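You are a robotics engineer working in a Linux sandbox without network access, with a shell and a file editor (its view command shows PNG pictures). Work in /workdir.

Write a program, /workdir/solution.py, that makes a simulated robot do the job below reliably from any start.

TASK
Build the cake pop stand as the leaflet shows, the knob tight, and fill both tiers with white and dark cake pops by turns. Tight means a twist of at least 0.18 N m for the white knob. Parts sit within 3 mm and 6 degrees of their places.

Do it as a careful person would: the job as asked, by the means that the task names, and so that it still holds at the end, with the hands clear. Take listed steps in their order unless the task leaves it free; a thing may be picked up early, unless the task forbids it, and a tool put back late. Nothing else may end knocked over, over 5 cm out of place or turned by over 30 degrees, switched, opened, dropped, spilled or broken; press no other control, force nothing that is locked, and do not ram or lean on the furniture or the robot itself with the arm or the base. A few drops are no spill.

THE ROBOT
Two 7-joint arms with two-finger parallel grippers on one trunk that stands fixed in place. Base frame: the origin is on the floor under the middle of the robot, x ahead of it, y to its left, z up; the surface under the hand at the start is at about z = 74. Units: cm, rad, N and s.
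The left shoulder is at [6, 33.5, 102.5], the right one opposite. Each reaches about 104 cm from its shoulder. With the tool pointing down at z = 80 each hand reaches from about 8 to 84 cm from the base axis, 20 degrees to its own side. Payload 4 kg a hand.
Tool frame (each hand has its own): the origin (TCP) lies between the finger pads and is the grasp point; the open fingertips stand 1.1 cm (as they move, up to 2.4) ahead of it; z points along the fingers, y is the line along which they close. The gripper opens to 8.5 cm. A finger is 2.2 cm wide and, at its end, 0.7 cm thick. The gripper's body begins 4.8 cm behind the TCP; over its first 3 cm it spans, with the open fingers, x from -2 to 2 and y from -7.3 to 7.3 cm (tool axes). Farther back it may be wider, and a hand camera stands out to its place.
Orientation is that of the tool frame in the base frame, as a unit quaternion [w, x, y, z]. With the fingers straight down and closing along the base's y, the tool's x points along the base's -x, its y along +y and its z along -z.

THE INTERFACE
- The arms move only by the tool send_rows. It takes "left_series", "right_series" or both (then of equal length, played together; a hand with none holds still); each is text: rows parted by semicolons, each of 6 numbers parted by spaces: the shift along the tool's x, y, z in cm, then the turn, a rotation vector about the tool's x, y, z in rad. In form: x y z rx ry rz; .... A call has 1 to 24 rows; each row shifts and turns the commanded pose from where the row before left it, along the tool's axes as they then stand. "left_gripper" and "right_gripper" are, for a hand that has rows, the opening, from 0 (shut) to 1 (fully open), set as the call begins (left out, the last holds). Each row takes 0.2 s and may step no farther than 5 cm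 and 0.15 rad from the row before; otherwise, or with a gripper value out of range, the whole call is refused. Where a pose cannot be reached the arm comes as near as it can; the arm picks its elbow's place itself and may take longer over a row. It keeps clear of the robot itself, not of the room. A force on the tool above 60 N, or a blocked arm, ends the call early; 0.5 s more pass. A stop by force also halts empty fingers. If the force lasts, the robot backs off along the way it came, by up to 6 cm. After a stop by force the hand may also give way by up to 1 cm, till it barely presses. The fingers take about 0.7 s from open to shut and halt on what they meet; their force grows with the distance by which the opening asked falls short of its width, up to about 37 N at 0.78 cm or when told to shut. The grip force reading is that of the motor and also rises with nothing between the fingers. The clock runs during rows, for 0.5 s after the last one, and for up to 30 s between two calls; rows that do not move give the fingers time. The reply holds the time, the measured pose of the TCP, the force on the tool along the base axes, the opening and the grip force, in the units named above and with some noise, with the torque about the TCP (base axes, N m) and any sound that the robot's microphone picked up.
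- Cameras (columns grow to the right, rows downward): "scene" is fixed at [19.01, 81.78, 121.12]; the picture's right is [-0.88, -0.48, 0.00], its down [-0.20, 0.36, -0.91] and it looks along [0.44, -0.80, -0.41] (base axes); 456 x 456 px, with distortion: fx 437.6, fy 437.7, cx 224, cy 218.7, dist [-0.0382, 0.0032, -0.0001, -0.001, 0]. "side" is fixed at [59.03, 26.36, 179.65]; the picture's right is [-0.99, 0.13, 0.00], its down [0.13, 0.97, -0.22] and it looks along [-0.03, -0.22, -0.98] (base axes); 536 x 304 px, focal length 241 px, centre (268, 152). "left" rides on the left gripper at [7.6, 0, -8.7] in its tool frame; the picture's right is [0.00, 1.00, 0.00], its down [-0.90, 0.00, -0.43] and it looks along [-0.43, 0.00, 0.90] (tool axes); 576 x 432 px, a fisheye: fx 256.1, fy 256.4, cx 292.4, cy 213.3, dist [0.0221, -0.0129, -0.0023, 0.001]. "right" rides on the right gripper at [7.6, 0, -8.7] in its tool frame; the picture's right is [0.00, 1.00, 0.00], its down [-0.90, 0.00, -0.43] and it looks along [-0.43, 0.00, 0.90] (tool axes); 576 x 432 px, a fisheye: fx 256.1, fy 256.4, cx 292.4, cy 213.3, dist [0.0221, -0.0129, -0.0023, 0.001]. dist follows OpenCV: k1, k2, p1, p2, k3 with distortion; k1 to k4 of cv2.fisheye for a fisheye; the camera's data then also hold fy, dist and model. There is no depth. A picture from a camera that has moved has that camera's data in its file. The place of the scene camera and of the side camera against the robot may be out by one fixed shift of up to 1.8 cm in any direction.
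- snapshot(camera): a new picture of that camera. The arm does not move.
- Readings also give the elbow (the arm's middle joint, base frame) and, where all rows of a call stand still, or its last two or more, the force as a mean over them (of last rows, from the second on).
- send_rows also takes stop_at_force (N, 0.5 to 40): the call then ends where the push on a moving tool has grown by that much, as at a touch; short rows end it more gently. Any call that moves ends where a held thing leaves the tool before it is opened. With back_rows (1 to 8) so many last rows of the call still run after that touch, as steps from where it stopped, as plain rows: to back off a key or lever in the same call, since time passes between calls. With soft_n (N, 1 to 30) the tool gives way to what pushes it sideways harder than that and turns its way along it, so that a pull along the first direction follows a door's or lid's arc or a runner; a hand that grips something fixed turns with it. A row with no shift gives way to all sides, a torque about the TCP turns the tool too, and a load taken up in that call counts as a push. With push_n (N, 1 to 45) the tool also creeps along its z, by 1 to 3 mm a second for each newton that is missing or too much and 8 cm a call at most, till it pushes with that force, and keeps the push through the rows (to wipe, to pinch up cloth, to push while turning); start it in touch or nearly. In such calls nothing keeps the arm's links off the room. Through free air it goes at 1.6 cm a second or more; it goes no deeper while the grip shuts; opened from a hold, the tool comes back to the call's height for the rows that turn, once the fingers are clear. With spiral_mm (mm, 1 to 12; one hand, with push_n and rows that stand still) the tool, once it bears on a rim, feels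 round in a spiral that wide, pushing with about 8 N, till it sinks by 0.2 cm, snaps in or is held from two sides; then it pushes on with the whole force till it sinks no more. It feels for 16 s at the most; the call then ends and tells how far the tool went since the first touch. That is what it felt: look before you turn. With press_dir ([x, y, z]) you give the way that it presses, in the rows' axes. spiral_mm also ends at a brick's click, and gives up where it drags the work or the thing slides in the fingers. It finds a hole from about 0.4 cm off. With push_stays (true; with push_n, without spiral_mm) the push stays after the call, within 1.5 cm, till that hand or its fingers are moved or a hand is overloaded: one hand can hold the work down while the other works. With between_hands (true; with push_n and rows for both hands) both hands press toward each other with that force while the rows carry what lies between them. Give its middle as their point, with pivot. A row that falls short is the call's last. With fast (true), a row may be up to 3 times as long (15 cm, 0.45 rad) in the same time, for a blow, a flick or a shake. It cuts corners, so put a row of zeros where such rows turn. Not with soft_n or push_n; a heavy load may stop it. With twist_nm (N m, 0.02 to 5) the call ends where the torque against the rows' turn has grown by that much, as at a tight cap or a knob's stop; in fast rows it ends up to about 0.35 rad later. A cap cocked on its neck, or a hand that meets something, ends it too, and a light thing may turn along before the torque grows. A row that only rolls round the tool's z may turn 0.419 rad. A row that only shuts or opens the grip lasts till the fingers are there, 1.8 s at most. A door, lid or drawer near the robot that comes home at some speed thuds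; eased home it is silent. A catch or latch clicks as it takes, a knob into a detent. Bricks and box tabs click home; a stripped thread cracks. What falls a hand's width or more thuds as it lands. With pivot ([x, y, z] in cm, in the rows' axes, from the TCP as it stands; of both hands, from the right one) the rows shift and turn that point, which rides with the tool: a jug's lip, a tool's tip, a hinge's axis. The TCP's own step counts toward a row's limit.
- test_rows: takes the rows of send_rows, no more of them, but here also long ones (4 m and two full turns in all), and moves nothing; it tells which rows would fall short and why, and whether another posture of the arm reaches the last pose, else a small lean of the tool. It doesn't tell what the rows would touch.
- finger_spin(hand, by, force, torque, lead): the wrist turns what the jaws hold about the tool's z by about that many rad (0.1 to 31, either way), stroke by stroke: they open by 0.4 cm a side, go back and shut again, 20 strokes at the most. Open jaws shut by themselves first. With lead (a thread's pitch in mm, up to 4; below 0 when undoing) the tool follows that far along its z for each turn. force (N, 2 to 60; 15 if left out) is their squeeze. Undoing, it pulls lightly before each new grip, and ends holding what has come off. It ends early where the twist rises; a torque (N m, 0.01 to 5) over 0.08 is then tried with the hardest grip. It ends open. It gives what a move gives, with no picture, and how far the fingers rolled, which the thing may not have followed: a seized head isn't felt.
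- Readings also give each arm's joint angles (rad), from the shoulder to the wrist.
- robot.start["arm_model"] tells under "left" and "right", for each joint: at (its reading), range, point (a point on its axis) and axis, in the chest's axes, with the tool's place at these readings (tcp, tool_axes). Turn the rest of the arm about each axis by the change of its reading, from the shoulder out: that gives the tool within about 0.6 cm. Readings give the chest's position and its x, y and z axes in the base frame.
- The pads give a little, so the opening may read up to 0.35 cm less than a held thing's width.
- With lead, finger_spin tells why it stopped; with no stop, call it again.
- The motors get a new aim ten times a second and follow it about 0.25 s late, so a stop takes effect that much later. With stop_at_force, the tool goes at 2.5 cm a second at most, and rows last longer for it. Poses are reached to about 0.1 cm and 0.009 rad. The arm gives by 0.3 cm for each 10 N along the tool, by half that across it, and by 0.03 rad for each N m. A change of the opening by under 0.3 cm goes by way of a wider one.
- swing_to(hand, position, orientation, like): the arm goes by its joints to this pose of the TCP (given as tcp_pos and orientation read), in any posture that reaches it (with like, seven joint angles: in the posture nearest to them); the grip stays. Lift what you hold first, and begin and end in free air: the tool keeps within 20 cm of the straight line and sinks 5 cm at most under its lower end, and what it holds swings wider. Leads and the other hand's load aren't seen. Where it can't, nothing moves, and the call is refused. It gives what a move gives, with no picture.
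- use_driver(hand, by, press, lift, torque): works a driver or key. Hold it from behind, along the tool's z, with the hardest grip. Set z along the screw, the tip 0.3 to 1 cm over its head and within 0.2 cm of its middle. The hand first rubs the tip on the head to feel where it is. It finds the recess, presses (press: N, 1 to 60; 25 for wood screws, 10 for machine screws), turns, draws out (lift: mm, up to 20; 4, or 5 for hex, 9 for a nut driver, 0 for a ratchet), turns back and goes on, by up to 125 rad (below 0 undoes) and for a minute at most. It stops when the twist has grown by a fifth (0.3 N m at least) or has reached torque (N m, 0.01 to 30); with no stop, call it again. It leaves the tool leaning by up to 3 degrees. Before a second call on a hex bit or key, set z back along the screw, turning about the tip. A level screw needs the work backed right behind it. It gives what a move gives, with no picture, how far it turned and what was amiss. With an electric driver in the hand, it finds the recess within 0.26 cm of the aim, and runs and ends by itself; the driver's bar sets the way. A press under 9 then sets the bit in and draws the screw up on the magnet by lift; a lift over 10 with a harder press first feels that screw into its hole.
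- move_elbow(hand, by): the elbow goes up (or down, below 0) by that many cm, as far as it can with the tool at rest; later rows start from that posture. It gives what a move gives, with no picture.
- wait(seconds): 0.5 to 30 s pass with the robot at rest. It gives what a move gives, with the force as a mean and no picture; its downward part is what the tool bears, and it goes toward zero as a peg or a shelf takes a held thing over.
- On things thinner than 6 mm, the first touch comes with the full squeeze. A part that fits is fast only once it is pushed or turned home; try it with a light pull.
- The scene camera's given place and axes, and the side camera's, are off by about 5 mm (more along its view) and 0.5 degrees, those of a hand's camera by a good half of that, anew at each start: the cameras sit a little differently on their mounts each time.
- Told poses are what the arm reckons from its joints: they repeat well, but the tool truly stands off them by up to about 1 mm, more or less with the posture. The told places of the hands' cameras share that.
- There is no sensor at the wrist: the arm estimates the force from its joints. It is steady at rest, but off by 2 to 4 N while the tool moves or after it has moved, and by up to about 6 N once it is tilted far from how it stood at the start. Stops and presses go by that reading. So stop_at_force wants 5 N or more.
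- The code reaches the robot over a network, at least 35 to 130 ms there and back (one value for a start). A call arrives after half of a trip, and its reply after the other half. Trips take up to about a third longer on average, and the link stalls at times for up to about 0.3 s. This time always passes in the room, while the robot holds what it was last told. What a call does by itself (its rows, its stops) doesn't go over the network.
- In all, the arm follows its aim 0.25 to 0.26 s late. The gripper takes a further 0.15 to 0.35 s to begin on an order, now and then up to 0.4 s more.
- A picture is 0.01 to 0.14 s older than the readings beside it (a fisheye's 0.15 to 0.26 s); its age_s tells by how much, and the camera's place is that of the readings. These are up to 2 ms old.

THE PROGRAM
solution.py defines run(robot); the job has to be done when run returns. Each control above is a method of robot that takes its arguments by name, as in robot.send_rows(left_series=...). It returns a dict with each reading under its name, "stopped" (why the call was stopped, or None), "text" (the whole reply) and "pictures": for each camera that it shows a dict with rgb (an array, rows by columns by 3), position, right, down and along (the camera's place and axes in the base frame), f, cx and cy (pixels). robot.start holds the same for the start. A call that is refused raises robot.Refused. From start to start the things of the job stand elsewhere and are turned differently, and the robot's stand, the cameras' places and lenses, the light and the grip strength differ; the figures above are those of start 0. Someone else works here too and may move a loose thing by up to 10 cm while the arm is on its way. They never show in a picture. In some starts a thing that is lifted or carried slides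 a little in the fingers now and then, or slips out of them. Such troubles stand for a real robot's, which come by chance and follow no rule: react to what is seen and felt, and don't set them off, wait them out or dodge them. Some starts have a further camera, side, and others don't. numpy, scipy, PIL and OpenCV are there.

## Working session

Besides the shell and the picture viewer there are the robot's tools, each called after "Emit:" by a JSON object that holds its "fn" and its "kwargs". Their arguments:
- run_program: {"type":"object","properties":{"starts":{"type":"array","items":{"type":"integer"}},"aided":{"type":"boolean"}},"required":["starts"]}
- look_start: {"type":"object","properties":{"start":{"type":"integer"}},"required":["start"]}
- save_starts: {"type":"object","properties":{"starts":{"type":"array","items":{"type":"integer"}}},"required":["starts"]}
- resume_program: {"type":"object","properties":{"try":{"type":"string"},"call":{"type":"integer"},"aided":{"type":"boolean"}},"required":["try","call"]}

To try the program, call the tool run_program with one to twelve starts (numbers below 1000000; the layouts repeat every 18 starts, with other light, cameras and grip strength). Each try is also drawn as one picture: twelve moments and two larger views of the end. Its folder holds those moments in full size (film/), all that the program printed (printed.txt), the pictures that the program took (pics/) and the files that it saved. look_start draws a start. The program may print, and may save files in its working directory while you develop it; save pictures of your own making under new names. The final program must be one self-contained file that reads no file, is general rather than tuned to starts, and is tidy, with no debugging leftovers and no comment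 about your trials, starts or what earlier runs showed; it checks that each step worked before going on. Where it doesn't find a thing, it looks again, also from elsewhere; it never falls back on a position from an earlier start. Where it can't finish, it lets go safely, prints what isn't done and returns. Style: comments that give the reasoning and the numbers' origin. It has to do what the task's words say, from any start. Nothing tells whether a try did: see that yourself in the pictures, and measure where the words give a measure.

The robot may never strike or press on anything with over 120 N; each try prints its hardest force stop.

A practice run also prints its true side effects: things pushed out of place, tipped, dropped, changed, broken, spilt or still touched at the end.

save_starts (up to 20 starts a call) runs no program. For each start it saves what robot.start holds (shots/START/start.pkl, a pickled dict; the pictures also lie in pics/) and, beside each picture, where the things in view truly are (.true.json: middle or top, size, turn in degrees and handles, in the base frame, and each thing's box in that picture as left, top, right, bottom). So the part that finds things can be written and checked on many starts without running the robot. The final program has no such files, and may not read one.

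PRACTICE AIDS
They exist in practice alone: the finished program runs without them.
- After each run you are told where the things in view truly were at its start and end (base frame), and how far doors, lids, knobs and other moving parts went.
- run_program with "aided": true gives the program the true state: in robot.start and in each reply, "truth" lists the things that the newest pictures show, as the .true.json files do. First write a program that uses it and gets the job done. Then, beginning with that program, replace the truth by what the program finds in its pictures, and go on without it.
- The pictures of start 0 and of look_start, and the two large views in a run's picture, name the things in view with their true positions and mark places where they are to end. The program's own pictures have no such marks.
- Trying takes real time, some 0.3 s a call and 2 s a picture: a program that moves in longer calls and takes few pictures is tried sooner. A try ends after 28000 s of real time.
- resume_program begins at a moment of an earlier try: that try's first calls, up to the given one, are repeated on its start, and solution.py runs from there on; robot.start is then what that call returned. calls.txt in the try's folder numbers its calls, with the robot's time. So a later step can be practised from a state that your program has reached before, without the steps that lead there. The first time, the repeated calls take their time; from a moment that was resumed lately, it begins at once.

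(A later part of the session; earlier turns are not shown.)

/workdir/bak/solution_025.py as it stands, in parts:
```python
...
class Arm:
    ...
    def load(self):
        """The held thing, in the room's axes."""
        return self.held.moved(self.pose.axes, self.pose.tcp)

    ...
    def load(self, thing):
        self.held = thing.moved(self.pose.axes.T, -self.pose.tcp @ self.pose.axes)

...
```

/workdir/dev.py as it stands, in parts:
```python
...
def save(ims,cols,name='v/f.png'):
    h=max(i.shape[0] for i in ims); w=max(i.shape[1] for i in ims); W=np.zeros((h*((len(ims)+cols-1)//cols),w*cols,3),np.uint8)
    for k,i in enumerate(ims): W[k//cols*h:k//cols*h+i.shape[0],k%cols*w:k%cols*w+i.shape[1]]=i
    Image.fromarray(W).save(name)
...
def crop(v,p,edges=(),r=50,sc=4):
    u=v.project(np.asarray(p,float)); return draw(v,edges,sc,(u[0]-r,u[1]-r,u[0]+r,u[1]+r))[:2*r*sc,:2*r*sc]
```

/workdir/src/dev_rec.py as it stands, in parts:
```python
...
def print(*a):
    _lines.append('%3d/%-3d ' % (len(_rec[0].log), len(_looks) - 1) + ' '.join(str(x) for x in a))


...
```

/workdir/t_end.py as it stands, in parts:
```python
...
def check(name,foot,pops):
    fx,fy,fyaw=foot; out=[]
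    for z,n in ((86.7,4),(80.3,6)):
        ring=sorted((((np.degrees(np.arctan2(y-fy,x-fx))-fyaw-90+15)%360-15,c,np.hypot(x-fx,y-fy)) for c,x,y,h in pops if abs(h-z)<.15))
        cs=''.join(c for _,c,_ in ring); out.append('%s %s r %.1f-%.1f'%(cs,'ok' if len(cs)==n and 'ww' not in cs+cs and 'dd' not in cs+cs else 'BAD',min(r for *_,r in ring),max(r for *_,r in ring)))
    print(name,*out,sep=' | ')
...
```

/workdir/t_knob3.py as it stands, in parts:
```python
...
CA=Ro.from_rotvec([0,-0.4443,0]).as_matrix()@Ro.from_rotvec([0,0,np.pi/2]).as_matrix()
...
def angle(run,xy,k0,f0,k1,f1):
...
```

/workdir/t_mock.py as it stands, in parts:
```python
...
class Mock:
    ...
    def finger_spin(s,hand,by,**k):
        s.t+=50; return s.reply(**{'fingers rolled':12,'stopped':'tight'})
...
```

```bash
cd /workdir && cat > t_end25.py <<'EOF'
from t_end import check
from t_knob3 import angle
D={124:((56.0,5.6,-99),171,'w49.9,10.4,80.3 d56.8,13.3,80.3 w63.4,8.4,80.3 d53.0,3.6,86.7 w58.4,2.4,86.7 d59.3,8.0,86.7 w54.1,8.7,86.7 d62.2,0.9,80.3 w54.7,-1.9,80.3 d49.1,2.8,80.3'),
125:((61.7,16.0,-94),-5,'w64.5,13.1,86.7 d62.1,23.4,80.3 w61.2,8.6,80.3 d64.7,18.5,86.7 w68.5,19.1,80.3 d58.6,13.4,86.7 w59.5,19.1,86.7 d67.9,12.0,80.3 w55.5,20.1,80.3 d55.0,12.7,80.3'),
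126:((57.5,5.0,-101),-98,'w56.2,-2.3,80.3 d50.5,2.6,80.3 w65.0,7.6,80.3 d54.3,2.7,86.7 w59.8,1.6,86.7 d60.5,7.3,86.7 w55.0,8.3,86.7 d63.5,0.1,80.3 w51.9,10.0,80.3 d58.6,12.6,80.3'),
127:((63.8,11.2,-91),87,'w66.2,8.3,86.7 d60.9,8.5,86.7 w61.1,13.7,86.7 d66.9,13.7,86.7 w70.5,15.0,80.3 d64.0,18.6,80.3 w63.7,3.8,80.3 d57.0,7.4,80.3 w57.5,15.1,80.3 d70.5,7.4,80.3'),
128:((63.8,10.3,-85),4,'w61.2,12.8,86.7 d61.3,7.8,86.7 w57.1,13.7,80.3 d66.4,13.3,86.7 w67.0,7.9,86.7 d63.2,17.7,80.3 w70.3,14.5,80.3 d57.7,6.2,80.3 w64.2,2.8,80.3 d70.9,7.3,80.3'),
129:((57.8,-5.7,-102),-100,'w51.9,-0.6,80.3 d50.8,-8.2,80.3 w65.0,-3.6,80.3 d61.2,-3.5,86.7 w59.9,-9.1,86.7 d54.8,-7.7,86.7 w55.3,-2.8,86.7 d59.5,2.0,80.3 w56.0,-13.1,80.3 d63.3,-10.7,80.3'),
130:((65.0,16.1,-101),-101,'w63.5,8.3,80.3 d57.8,13.3,80.3 w59.2,20.8,80.3 d68.5,18.2,86.7 w67.1,13.1,86.7 d62.1,14.2,86.7 w63.2,19.1,86.7 d70.6,11.0,80.3 w72.6,18.7,80.3 d66.7,23.6,80.3'),
131:((57.6,5.0,-97),-95,'w64.6,7.7,80.3 d64.0,0.5,80.3 w57.0,-2.5,80.3 d55.0,2.4,86.7 w60.4,1.8,86.7 d60.8,7.5,86.7 w55.5,7.8,86.7 d50.8,1.8,80.3 w51.7,9.4,80.3 d58.5,12.3,80.3'),
132:((61.2,0.8,-102),-103,'w63.0,-2.2,86.7 d62.8,8.3,80.3 w59.1,3.6,86.7 d58.2,-1.1,86.7 w68.7,3.0,80.3 d64.6,3.0,86.7 w59.4,-6.5,80.3 d54.0,-1.4,80.3 w55.3,5.7,80.3 d66.7,-4.2,80.3'),
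133:((63.3,21.4,-99),-101,'w65.6,18.1,86.7 d64.6,28.8,80.3 w62.3,14.0,80.3 d66.7,23.6,86.7 w61.2,24.8,86.7 d69.4,16.8,80.3 w70.4,24.2,80.3 d56.3,18.7,80.3 w57.3,25.9,80.3 d60.4,19.4,86.7'),
134:((62.5,21.7,-93),177,'w62.3,14.3,80.3 d59.6,19.0,86.7 w65.2,18.7,86.7 d65.5,24.6,86.7 w60.3,24.5,86.7 d63.0,29.1,80.3 w69.1,25.2,80.3 d55.9,18.4,80.3 w56.1,25.6,80.3 d68.9,17.5,80.3'),
135:((62.6,16.5,-98),172,'w69.8,19.1,80.3 d59.9,14.2,86.7 w56.7,21.1,80.3 d65.6,19.0,86.7 w65.0,13.1,86.7 d55.7,13.9,80.3 w60.2,19.8,86.7 d63.7,23.8,80.3 w61.5,9.2,80.3 d68.8,11.9,80.3')}
for s,(f,t,p) in D.items(): check('%d tier %+d'%(s,(t-f[2]+45)%90-45),f,[(t[0],*map(float,t[1:].split(','))) for t in p.split()])
for s,*v in [(124,(67.7,24.9),29,-91,-91,-99),(125,(73.4,33.0),-90,-88,-179,-94),(126,(68.4,23.0),-90,-91,-141,-101),(127,(75.2,28.2),-90,-92,-98,-91),
  (128,(74.5,28.0),-90,-81,-179,-85),(129,(68.4,13.0),-90,-92,-120,-102),(130,(75.9,32.8),158,-99,95,-101),(131,(68.4,23.0),-90,-95,-144,-97),
  (132,(73.6,21.7),149,-94,40,-102),(133,(75.5,44.2),57,-98,42,-99),(134,(74.2,36.8),44,-92,-87,-93),(135,(73.4,33.0),-90,-98,-180,-98)]:
    try: angle('025_start%d'%s,*v)
    except Exception as e: print(s,repr(e))
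EOF
python3 t_end25.py
cat > solution.py <<'EOF'
import time
def run(robot):
    s = robot.start
    hand = 'left' if s['left_tcp_pos'][2] > s['right_tcp_pos'][2] else 'right'
    t = time.time()
    try:
        r = robot.finger_spin(hand=hand, by=12, force=20, torque=0.3, lead=1.25)
        print(hand, r['stopped'], r['t'] - s['t'], 'robot s')
    except robot.Refused as e:
        print('refused:', e)
    print(time.time() - t, 'real s')
EOF
```

```text
124 tier +0 | dwdw ok r 3.6-4.1 | wdwdwd ok r 7.4-7.9
125 tier -1 | dwdw ok r 3.8-4.0 | wdwdwd ok r 7.4-7.5
126 tier +3 | dwdw ok r 3.8-4.1 | wdwdwd ok r 7.4-7.9
127 tier -2 | dwdw ok r 3.7-4.0 | wdwdwd ok r 7.4-7.8
128 tier -1 | dwdw ok r 3.5-4.0 | wdwdwd ok r 7.3-7.7
129 tier +2 | dwdw ok r 3.6-4.0 | wdwdwd ok r 7.4-7.9
130 tier +0 | dwdw ok r 3.5-4.1 | wdwdwd ok r 7.5-8.0
131 tier +2 | dwdw ok r 3.5-4.3 | wdwdwd ok r 7.4-7.8
132 tier -1 | dwdw ok r 3.5-4.0 | wdwdwd ok r 7.4-7.8
133 tier -2 | dwdw ok r 3.5-4.0 | wdwdwd ok r 7.5-7.6
134 tier +0 | dwdw ok r 3.6-4.2 | wdwdwd ok r 7.4-7.7
135 tier +0 | dwdw ok r 3.5-4.2 | wdwdwd ok r 7.4-7.7
025_start124 pictures between 3 tilt 0 angle 2182 twist 0.35
025_start125 pictures between 3 tilt 0 angle 2184 twist 0.38
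025_start126 pictures between 3 tilt 0 angle 2201 twist 0.62
025_start127 pictures between 3 tilt 1 angle 2181 twist 0.35
025_start128 pictures between 3 tilt 1 angle 2180 twist 0.33
025_start129 pictures between 3 tilt 0 angle 2179 twist 0.32
025_start130 pictures between 3 tilt 1 angle 2180 twist 0.34
025_start131 pictures between 3 tilt 0 angle 2179 twist 0.32
025_start132 pictures between 3 tilt 1 angle 2183 twist 0.37
025_start133 pictures between 7 tilt 16 angle 2164 twist 0.12
025_start134 pictures between 3 tilt 1 angle 2184 twist 0.38
025_start135 pictures between 3 tilt 1 angle 2183 twist 0.37
```

Emit:
{"fn": "resume_program", "kwargs": {"try": "025_start133", "call": 161, "aided": true}}

```text
start 133: the program ran to its end; ended at 483 s after 1 calls; force stops 0; side effects: pp foot is still touched; picture: runs/026_start133/film.png
truly, at the start (base frame, cm): round stand foot middle [63.3, 21.2, 80.7], turned -98.0 degrees; white column middle [51.8, 44.7, 76.0], turned -169.0 degrees; upper tier middle [67.4, 49.2, 76.6], turned -90.0 degrees; brass collar middle [55.0, 38.6, 74.6], turned -22.0 degrees; white cake pop middle [60.5, 2.6, 80.0], turned -90.0 degrees; dark cake pop middle [45.8, -9.0, 75.0], turned 15.0 degrees; white cake pop middle [53.1, 0.9, 75.0], turned -20.0 degrees; dark cake pop middle [67.4, 6.0, 80.0], turned -90.0 degrees; white cake pop middle [67.4, -0.9, 80.0], turned -90.0 degrees; dark cake pop middle [67.3, -15.0, 80.0], turned -90.0 degrees; white cake pop middle [67.4, -8.1, 80.0], turned -90.0 degrees; dark cake pop middle [80.8, 0.2, 75.0], turned -40.0 degrees; white cake pop middle [74.4, -11.4, 80.0], turned -90.0 degrees; dark cake pop middle [74.3, 2.6, 80.0], turned -90.0 degrees; white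 knob middle [75.5, 44.2, 75.9], turned 57.0 degrees; drying block middle [67.4, -4.5, 75.8], turned -90.0 degrees
truly, at the end (base frame, cm): round stand foot middle [63.2, 21.3, 80.7], turned -98.0 degrees; white column middle [63.2, 21.3, 78.8], turned -78.0 degrees; upper tier middle [63.2, 21.3, 83.0], turned -101.0 degrees; brass collar middle [63.2, 21.4, 85.8], turned 12.0 degrees; white cake pop middle [60.5, 2.6, 80.0], turned -90.0 degrees; dark cake pop middle [45.8, -9.0, 75.0], turned 15.0 degrees; white cake pop middle [53.1, 0.9, 75.0], turned -20.0 degrees; dark cake pop middle [67.4, 6.0, 80.0], turned -90.0 degrees; white cake pop middle [67.4, -0.9, 80.0], turned -90.0 degrees; dark cake pop middle [67.3, -15.0, 80.0], turned -90.0 degrees; white cake pop middle [67.4, -8.1, 80.0], turned -90.0 degrees; dark cake pop middle [80.8, 0.2, 75.0], turned -40.0 degrees; white cake pop middle [74.4, -11.4, 80.0], turned -90.0 degrees; dark cake pop middle [74.3, 2.6, 80.0], turned -90.0 degrees; white knob middle [63.2, 21.3, 87.9], turned 47.0 degrees; drying block middle [67.4, -4.5, 75.8], turned -90.0 degrees
left the twist at the wrist rose to the torque asked for 66.89999999999998 robot s
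263.2253489494324 real s
```

```bash
cd /workdir && cp bak/solution_025.py solution.py && md5sum solution.py && python3 - <<'EOF'
import glob,json,numpy as np
from t_knob3 import *
np.set_printoptions(precision=2,suppress=True)
for run in ('025_start133','023_start115','025_start126'):
    calls=[l.split() for l in open(f'runs/{run}/calls.txt')]
    first=[i for i,c in enumerate(calls) if c[3]=='finger_spin'][0]
    snaps=[c[0] for c in calls[:first] if c[3]=='snapshot']; n=len(snaps)
    pics=sorted((p for p in glob.glob(f'runs/{run}/pics/*.json') if '/000_' not in p),key=lambda p:int(p.split('/')[-1].split('_')[0]))[:n]
    print(run)
    for p,c in list(zip(pics,snaps))[-12:]:
        j=json.load(open(p)); A=np.array([j['right'],j['down'],j['along']]).T@CA.T
        print('  call',c,p.split('/')[-1],np.array(j['position'])-A@[7.6,0,-8.7],'z',A[:,2],'y bearing %.1f'%np.degrees(np.arctan2(A[1,1],A[0,1])))
EOF
```

```text
be82111bd0138cebc2bac16e7632e2e8  solution.py
025_start133
  call 104 127_left.json [73.59 44.23 83.43] z [ 0.26  0.   -0.97] y bearing -89.8
  call 107 130_left.json [74.86 44.2  79.02] z [ 0.26  0.   -0.97] y bearing -90.3
  call 114 138_left.json [48.08 12.17 86.57] z [-0.07 -0.25 -0.97] y bearing 165.2
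  call 119 144_left.json [48.3  13.28 81.05] z [-0.07 -0.25 -0.97] y bearing 165.1
  call 122 147_left.json [47.83 11.88 82.9 ] z [-0.  0. -1.] y bearing 149.8
  call 125 151_left.json [47.95 11.92 78.42] z [ 0. -0. -1.] y bearing 150.3
  call 132 159_left.json [63.28 21.22 91.83] z [-0.01  0.   -1.  ] y bearing -100.6
  call 140 168_left.json [63.21 21.17 91.87] z [-0.    0.01 -1.  ] y bearing -100.7
  call 142 170_left.json [63.17 21.2  91.27] z [-0.01  0.   -1.  ] y bearing -100.7
  call 149 178_left.json [63.21 21.14 94.5 ] z [ 0. -0. -1.] y bearing 124.8
  call 153 182_left.json [63.08 21.09 96.  ] z [-0.  0. -1.] y bearing -105.2
  call 156 186_left.json [63.19 21.16 91.52] z [ 0.  0. -1.] y bearing -104.9
023_start115
  call 88 108_left.json [55.07 38.53 78.34] z [-0.  0. -1.] y bearing -90.2
  call 94 115_left.json [63.53 21.32 91.65] z [-0.  0. -1.] y bearing -37.5
  call 96 117_left.json [63.72 21.06 91.16] z [ 0.01  0.   -1.  ] y bearing -37.5
  call 102 124_left.json [63.7  21.05 91.94] z [ 0.01 -0.   -1.  ] y bearing -37.5
  call 105 128_left.json [75.52 44.29 83.71] z [-0.  0. -1.] y bearing -44.8
  call 108 131_left.json [75.75 44.26 79.18] z [-0. -0. -1.] y bearing -44.8
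  call 114 138_left.json [63.7  21.1  92.21] z [-0.  0. -1.] y bearing -97.4
  call 122 147_left.json [63.62 21.15 92.23] z [ 0. -0. -1.] y bearing -97.4
  call 124 149_left.json [63.83 21.3  91.57] z [ 0. -0. -1.] y bearing -97.4
  call 131 157_left.json [63.97 21.35 94.63] z [-0. -0. -1.] y bearing 128.1
  call 134 161_left.json [63.8  21.36 96.04] z [ 0.  0. -1.] y bearing -104.7
  call 137 164_left.json [63.87 21.34 91.51] z [-0. -0. -1.] y bearing -104.7
025_start126
  call 102 124_left.json [65.36 45.68 78.31] z [ 0.  0. -1.] y bearing 179.7
  call 108 131_left.json [58.5   5.24 91.7 ] z [ 0.01 -0.   -1.  ] y bearing 165.4
  call 110 133_left.json [58.63  4.88 91.12] z [ 0.01  0.01 -1.  ] y bearing 165.4
  call 116 140_left.json [58.58  4.96 91.91] z [ 0.01  0.   -1.  ] y bearing 165.4
  call 119 144_left.json [68.48 23.09 83.32] z [-0. -0. -1.] y bearing -120.1
  call 122 147_left.json [68.44 22.99 78.81] z [ 0.01  0.   -1.  ] y bearing -120.1
  call 128 154_left.json [58.55  5.05 91.87] z [ 0.  0. -1.] y bearing -119.7
  call 136 163_left.json [58.75  4.84 91.69] z [ 0.  0. -1.] y bearing -119.7
  call 138 166_left.json [59.    4.93 90.99] z [ 0.  0. -1.] y bearing -119.8
  call 145 173_left.json [58.54  5.04 94.  ] z [ 0.01 -0.   -1.  ] y bearing 105.5
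  call 149 178_left.json [58.6   4.97 96.03] z [-0.  0. -1.] y bearing -119.8
  call 152 181_left.json [58.73  5.07 91.51] z [ 0.   -0.01 -1.  ] y bearing -119.8
```

```bash
cd /workdir && cmp solution.py runs/025_start124/solution.py && echo same && python3 -m py_compile solution.py && grep -n "open(\|pickle\|truth\|print(" solution.py; python3 - <<'EOF'
from PIL import Image, ImageDraw
import glob
M=Image.new('RGB',(1600,1200))
for i,s in enumerate(range(124,136)):
    f=sorted(glob.glob(f'runs/025_start{s}/film/*'))
    f=[x for x in f if x.endswith(('png','jpg'))]
    if i==0: print(f)
    im=Image.open([x for x in f if 'left' not in x and 'right' not in x][-1]).convert('RGB'); w,h=im.size
    im=im.crop((int(w*.12),int(h*.25),int(w*.8),int(h*.93))).resize((400,400),Image.LANCZOS); ImageDraw.Draw(im).text((5,5),str(s),fill='yellow')
    M.paste(im,(i%4*400,i//4*400))
M.save('v/end25.png')
EOF
```

```text
same
2550:            print(f'The knob has borne a twist of about {self.twist:.2f} N m.')
2680:            print(f'Trouble: {trouble}.')
2727:        print('Not done: ' + ', '.join(undone) + '.' if undone else 'The stand is built and filled.')
['runs/025_start124/film/00_0s.png', 'runs/025_start124/film/01_37s.png', 'runs/025_start124/film/02_79s.png', 'runs/025_start124/film/03_122s.png', 'runs/025_start124/film/04_181s.png', 'runs/025_start124/film/05_306s.png', 'runs/025_start124/film/06_476s.png', 'runs/025_start124/film/07_655s.png', 'runs/025_start124/film/08_902s.png', 'runs/025_start124/film/09_1173s.png', 'runs/025_start124/film/10_1304s.png', 'runs/025_start124/film/11_1478s.png']
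```

View /workdir/v/end25.png

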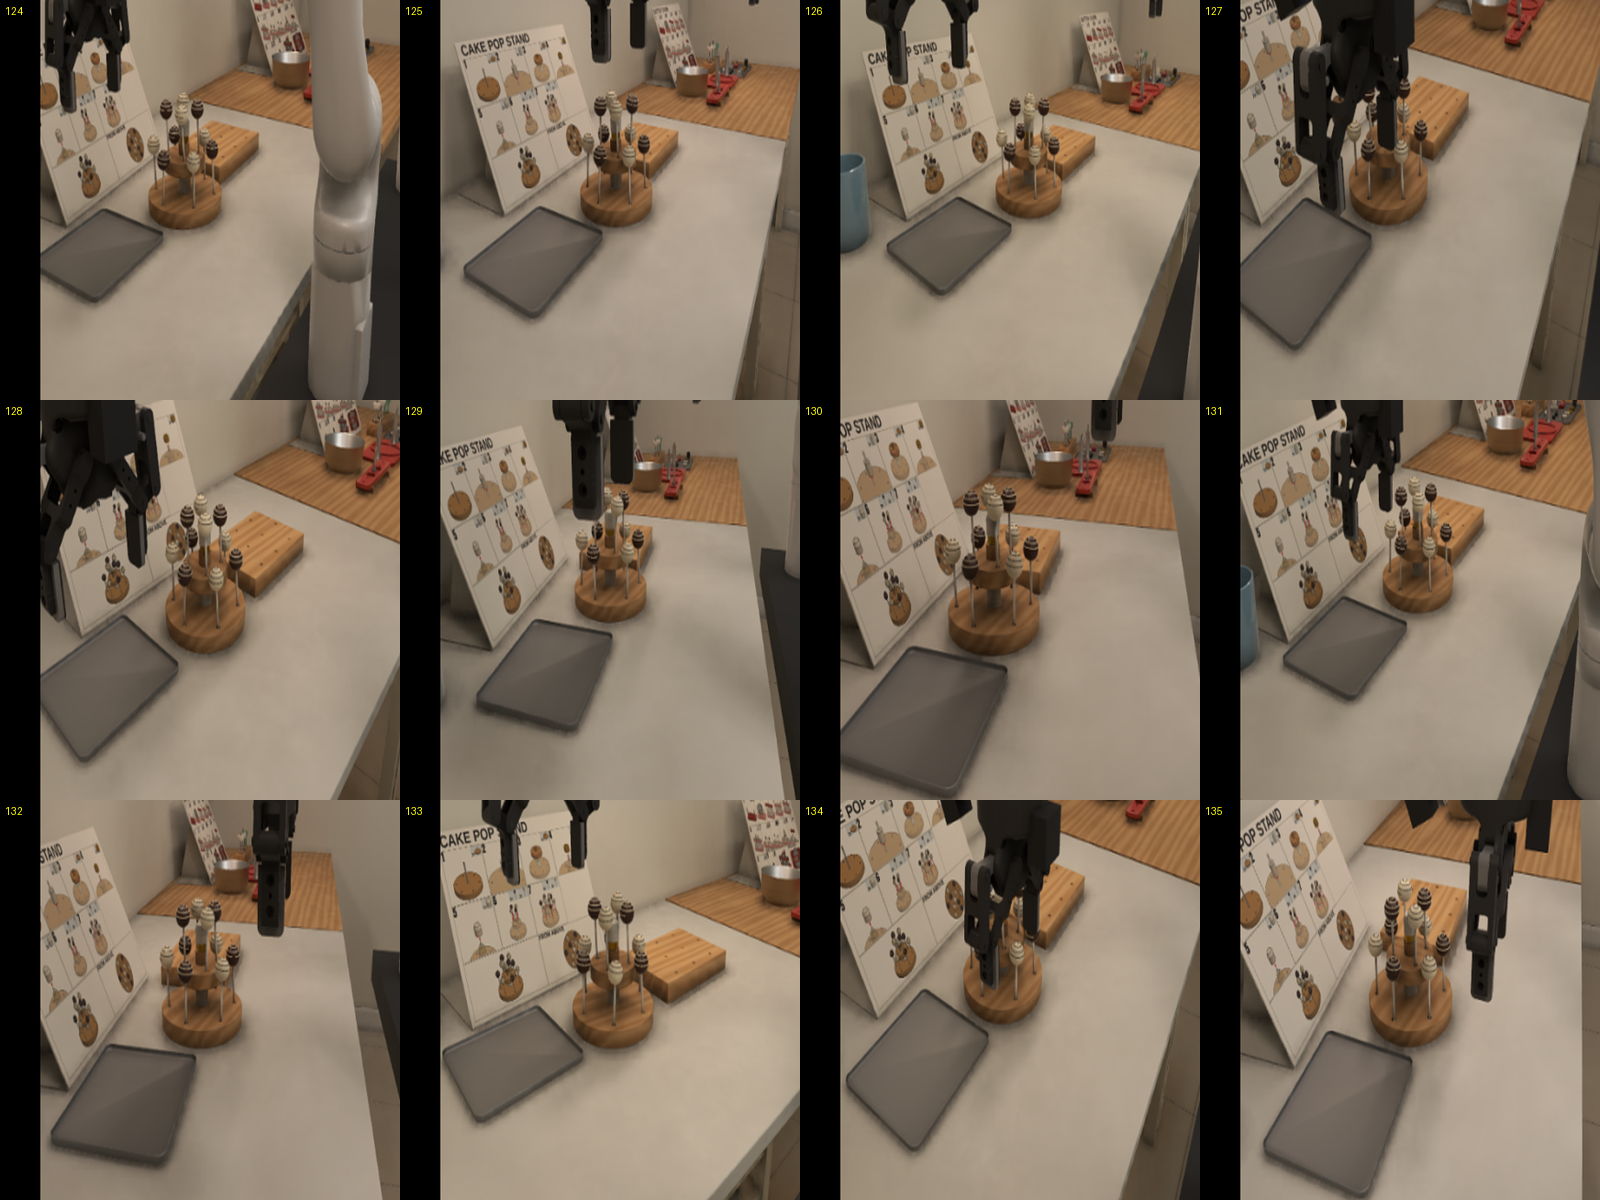

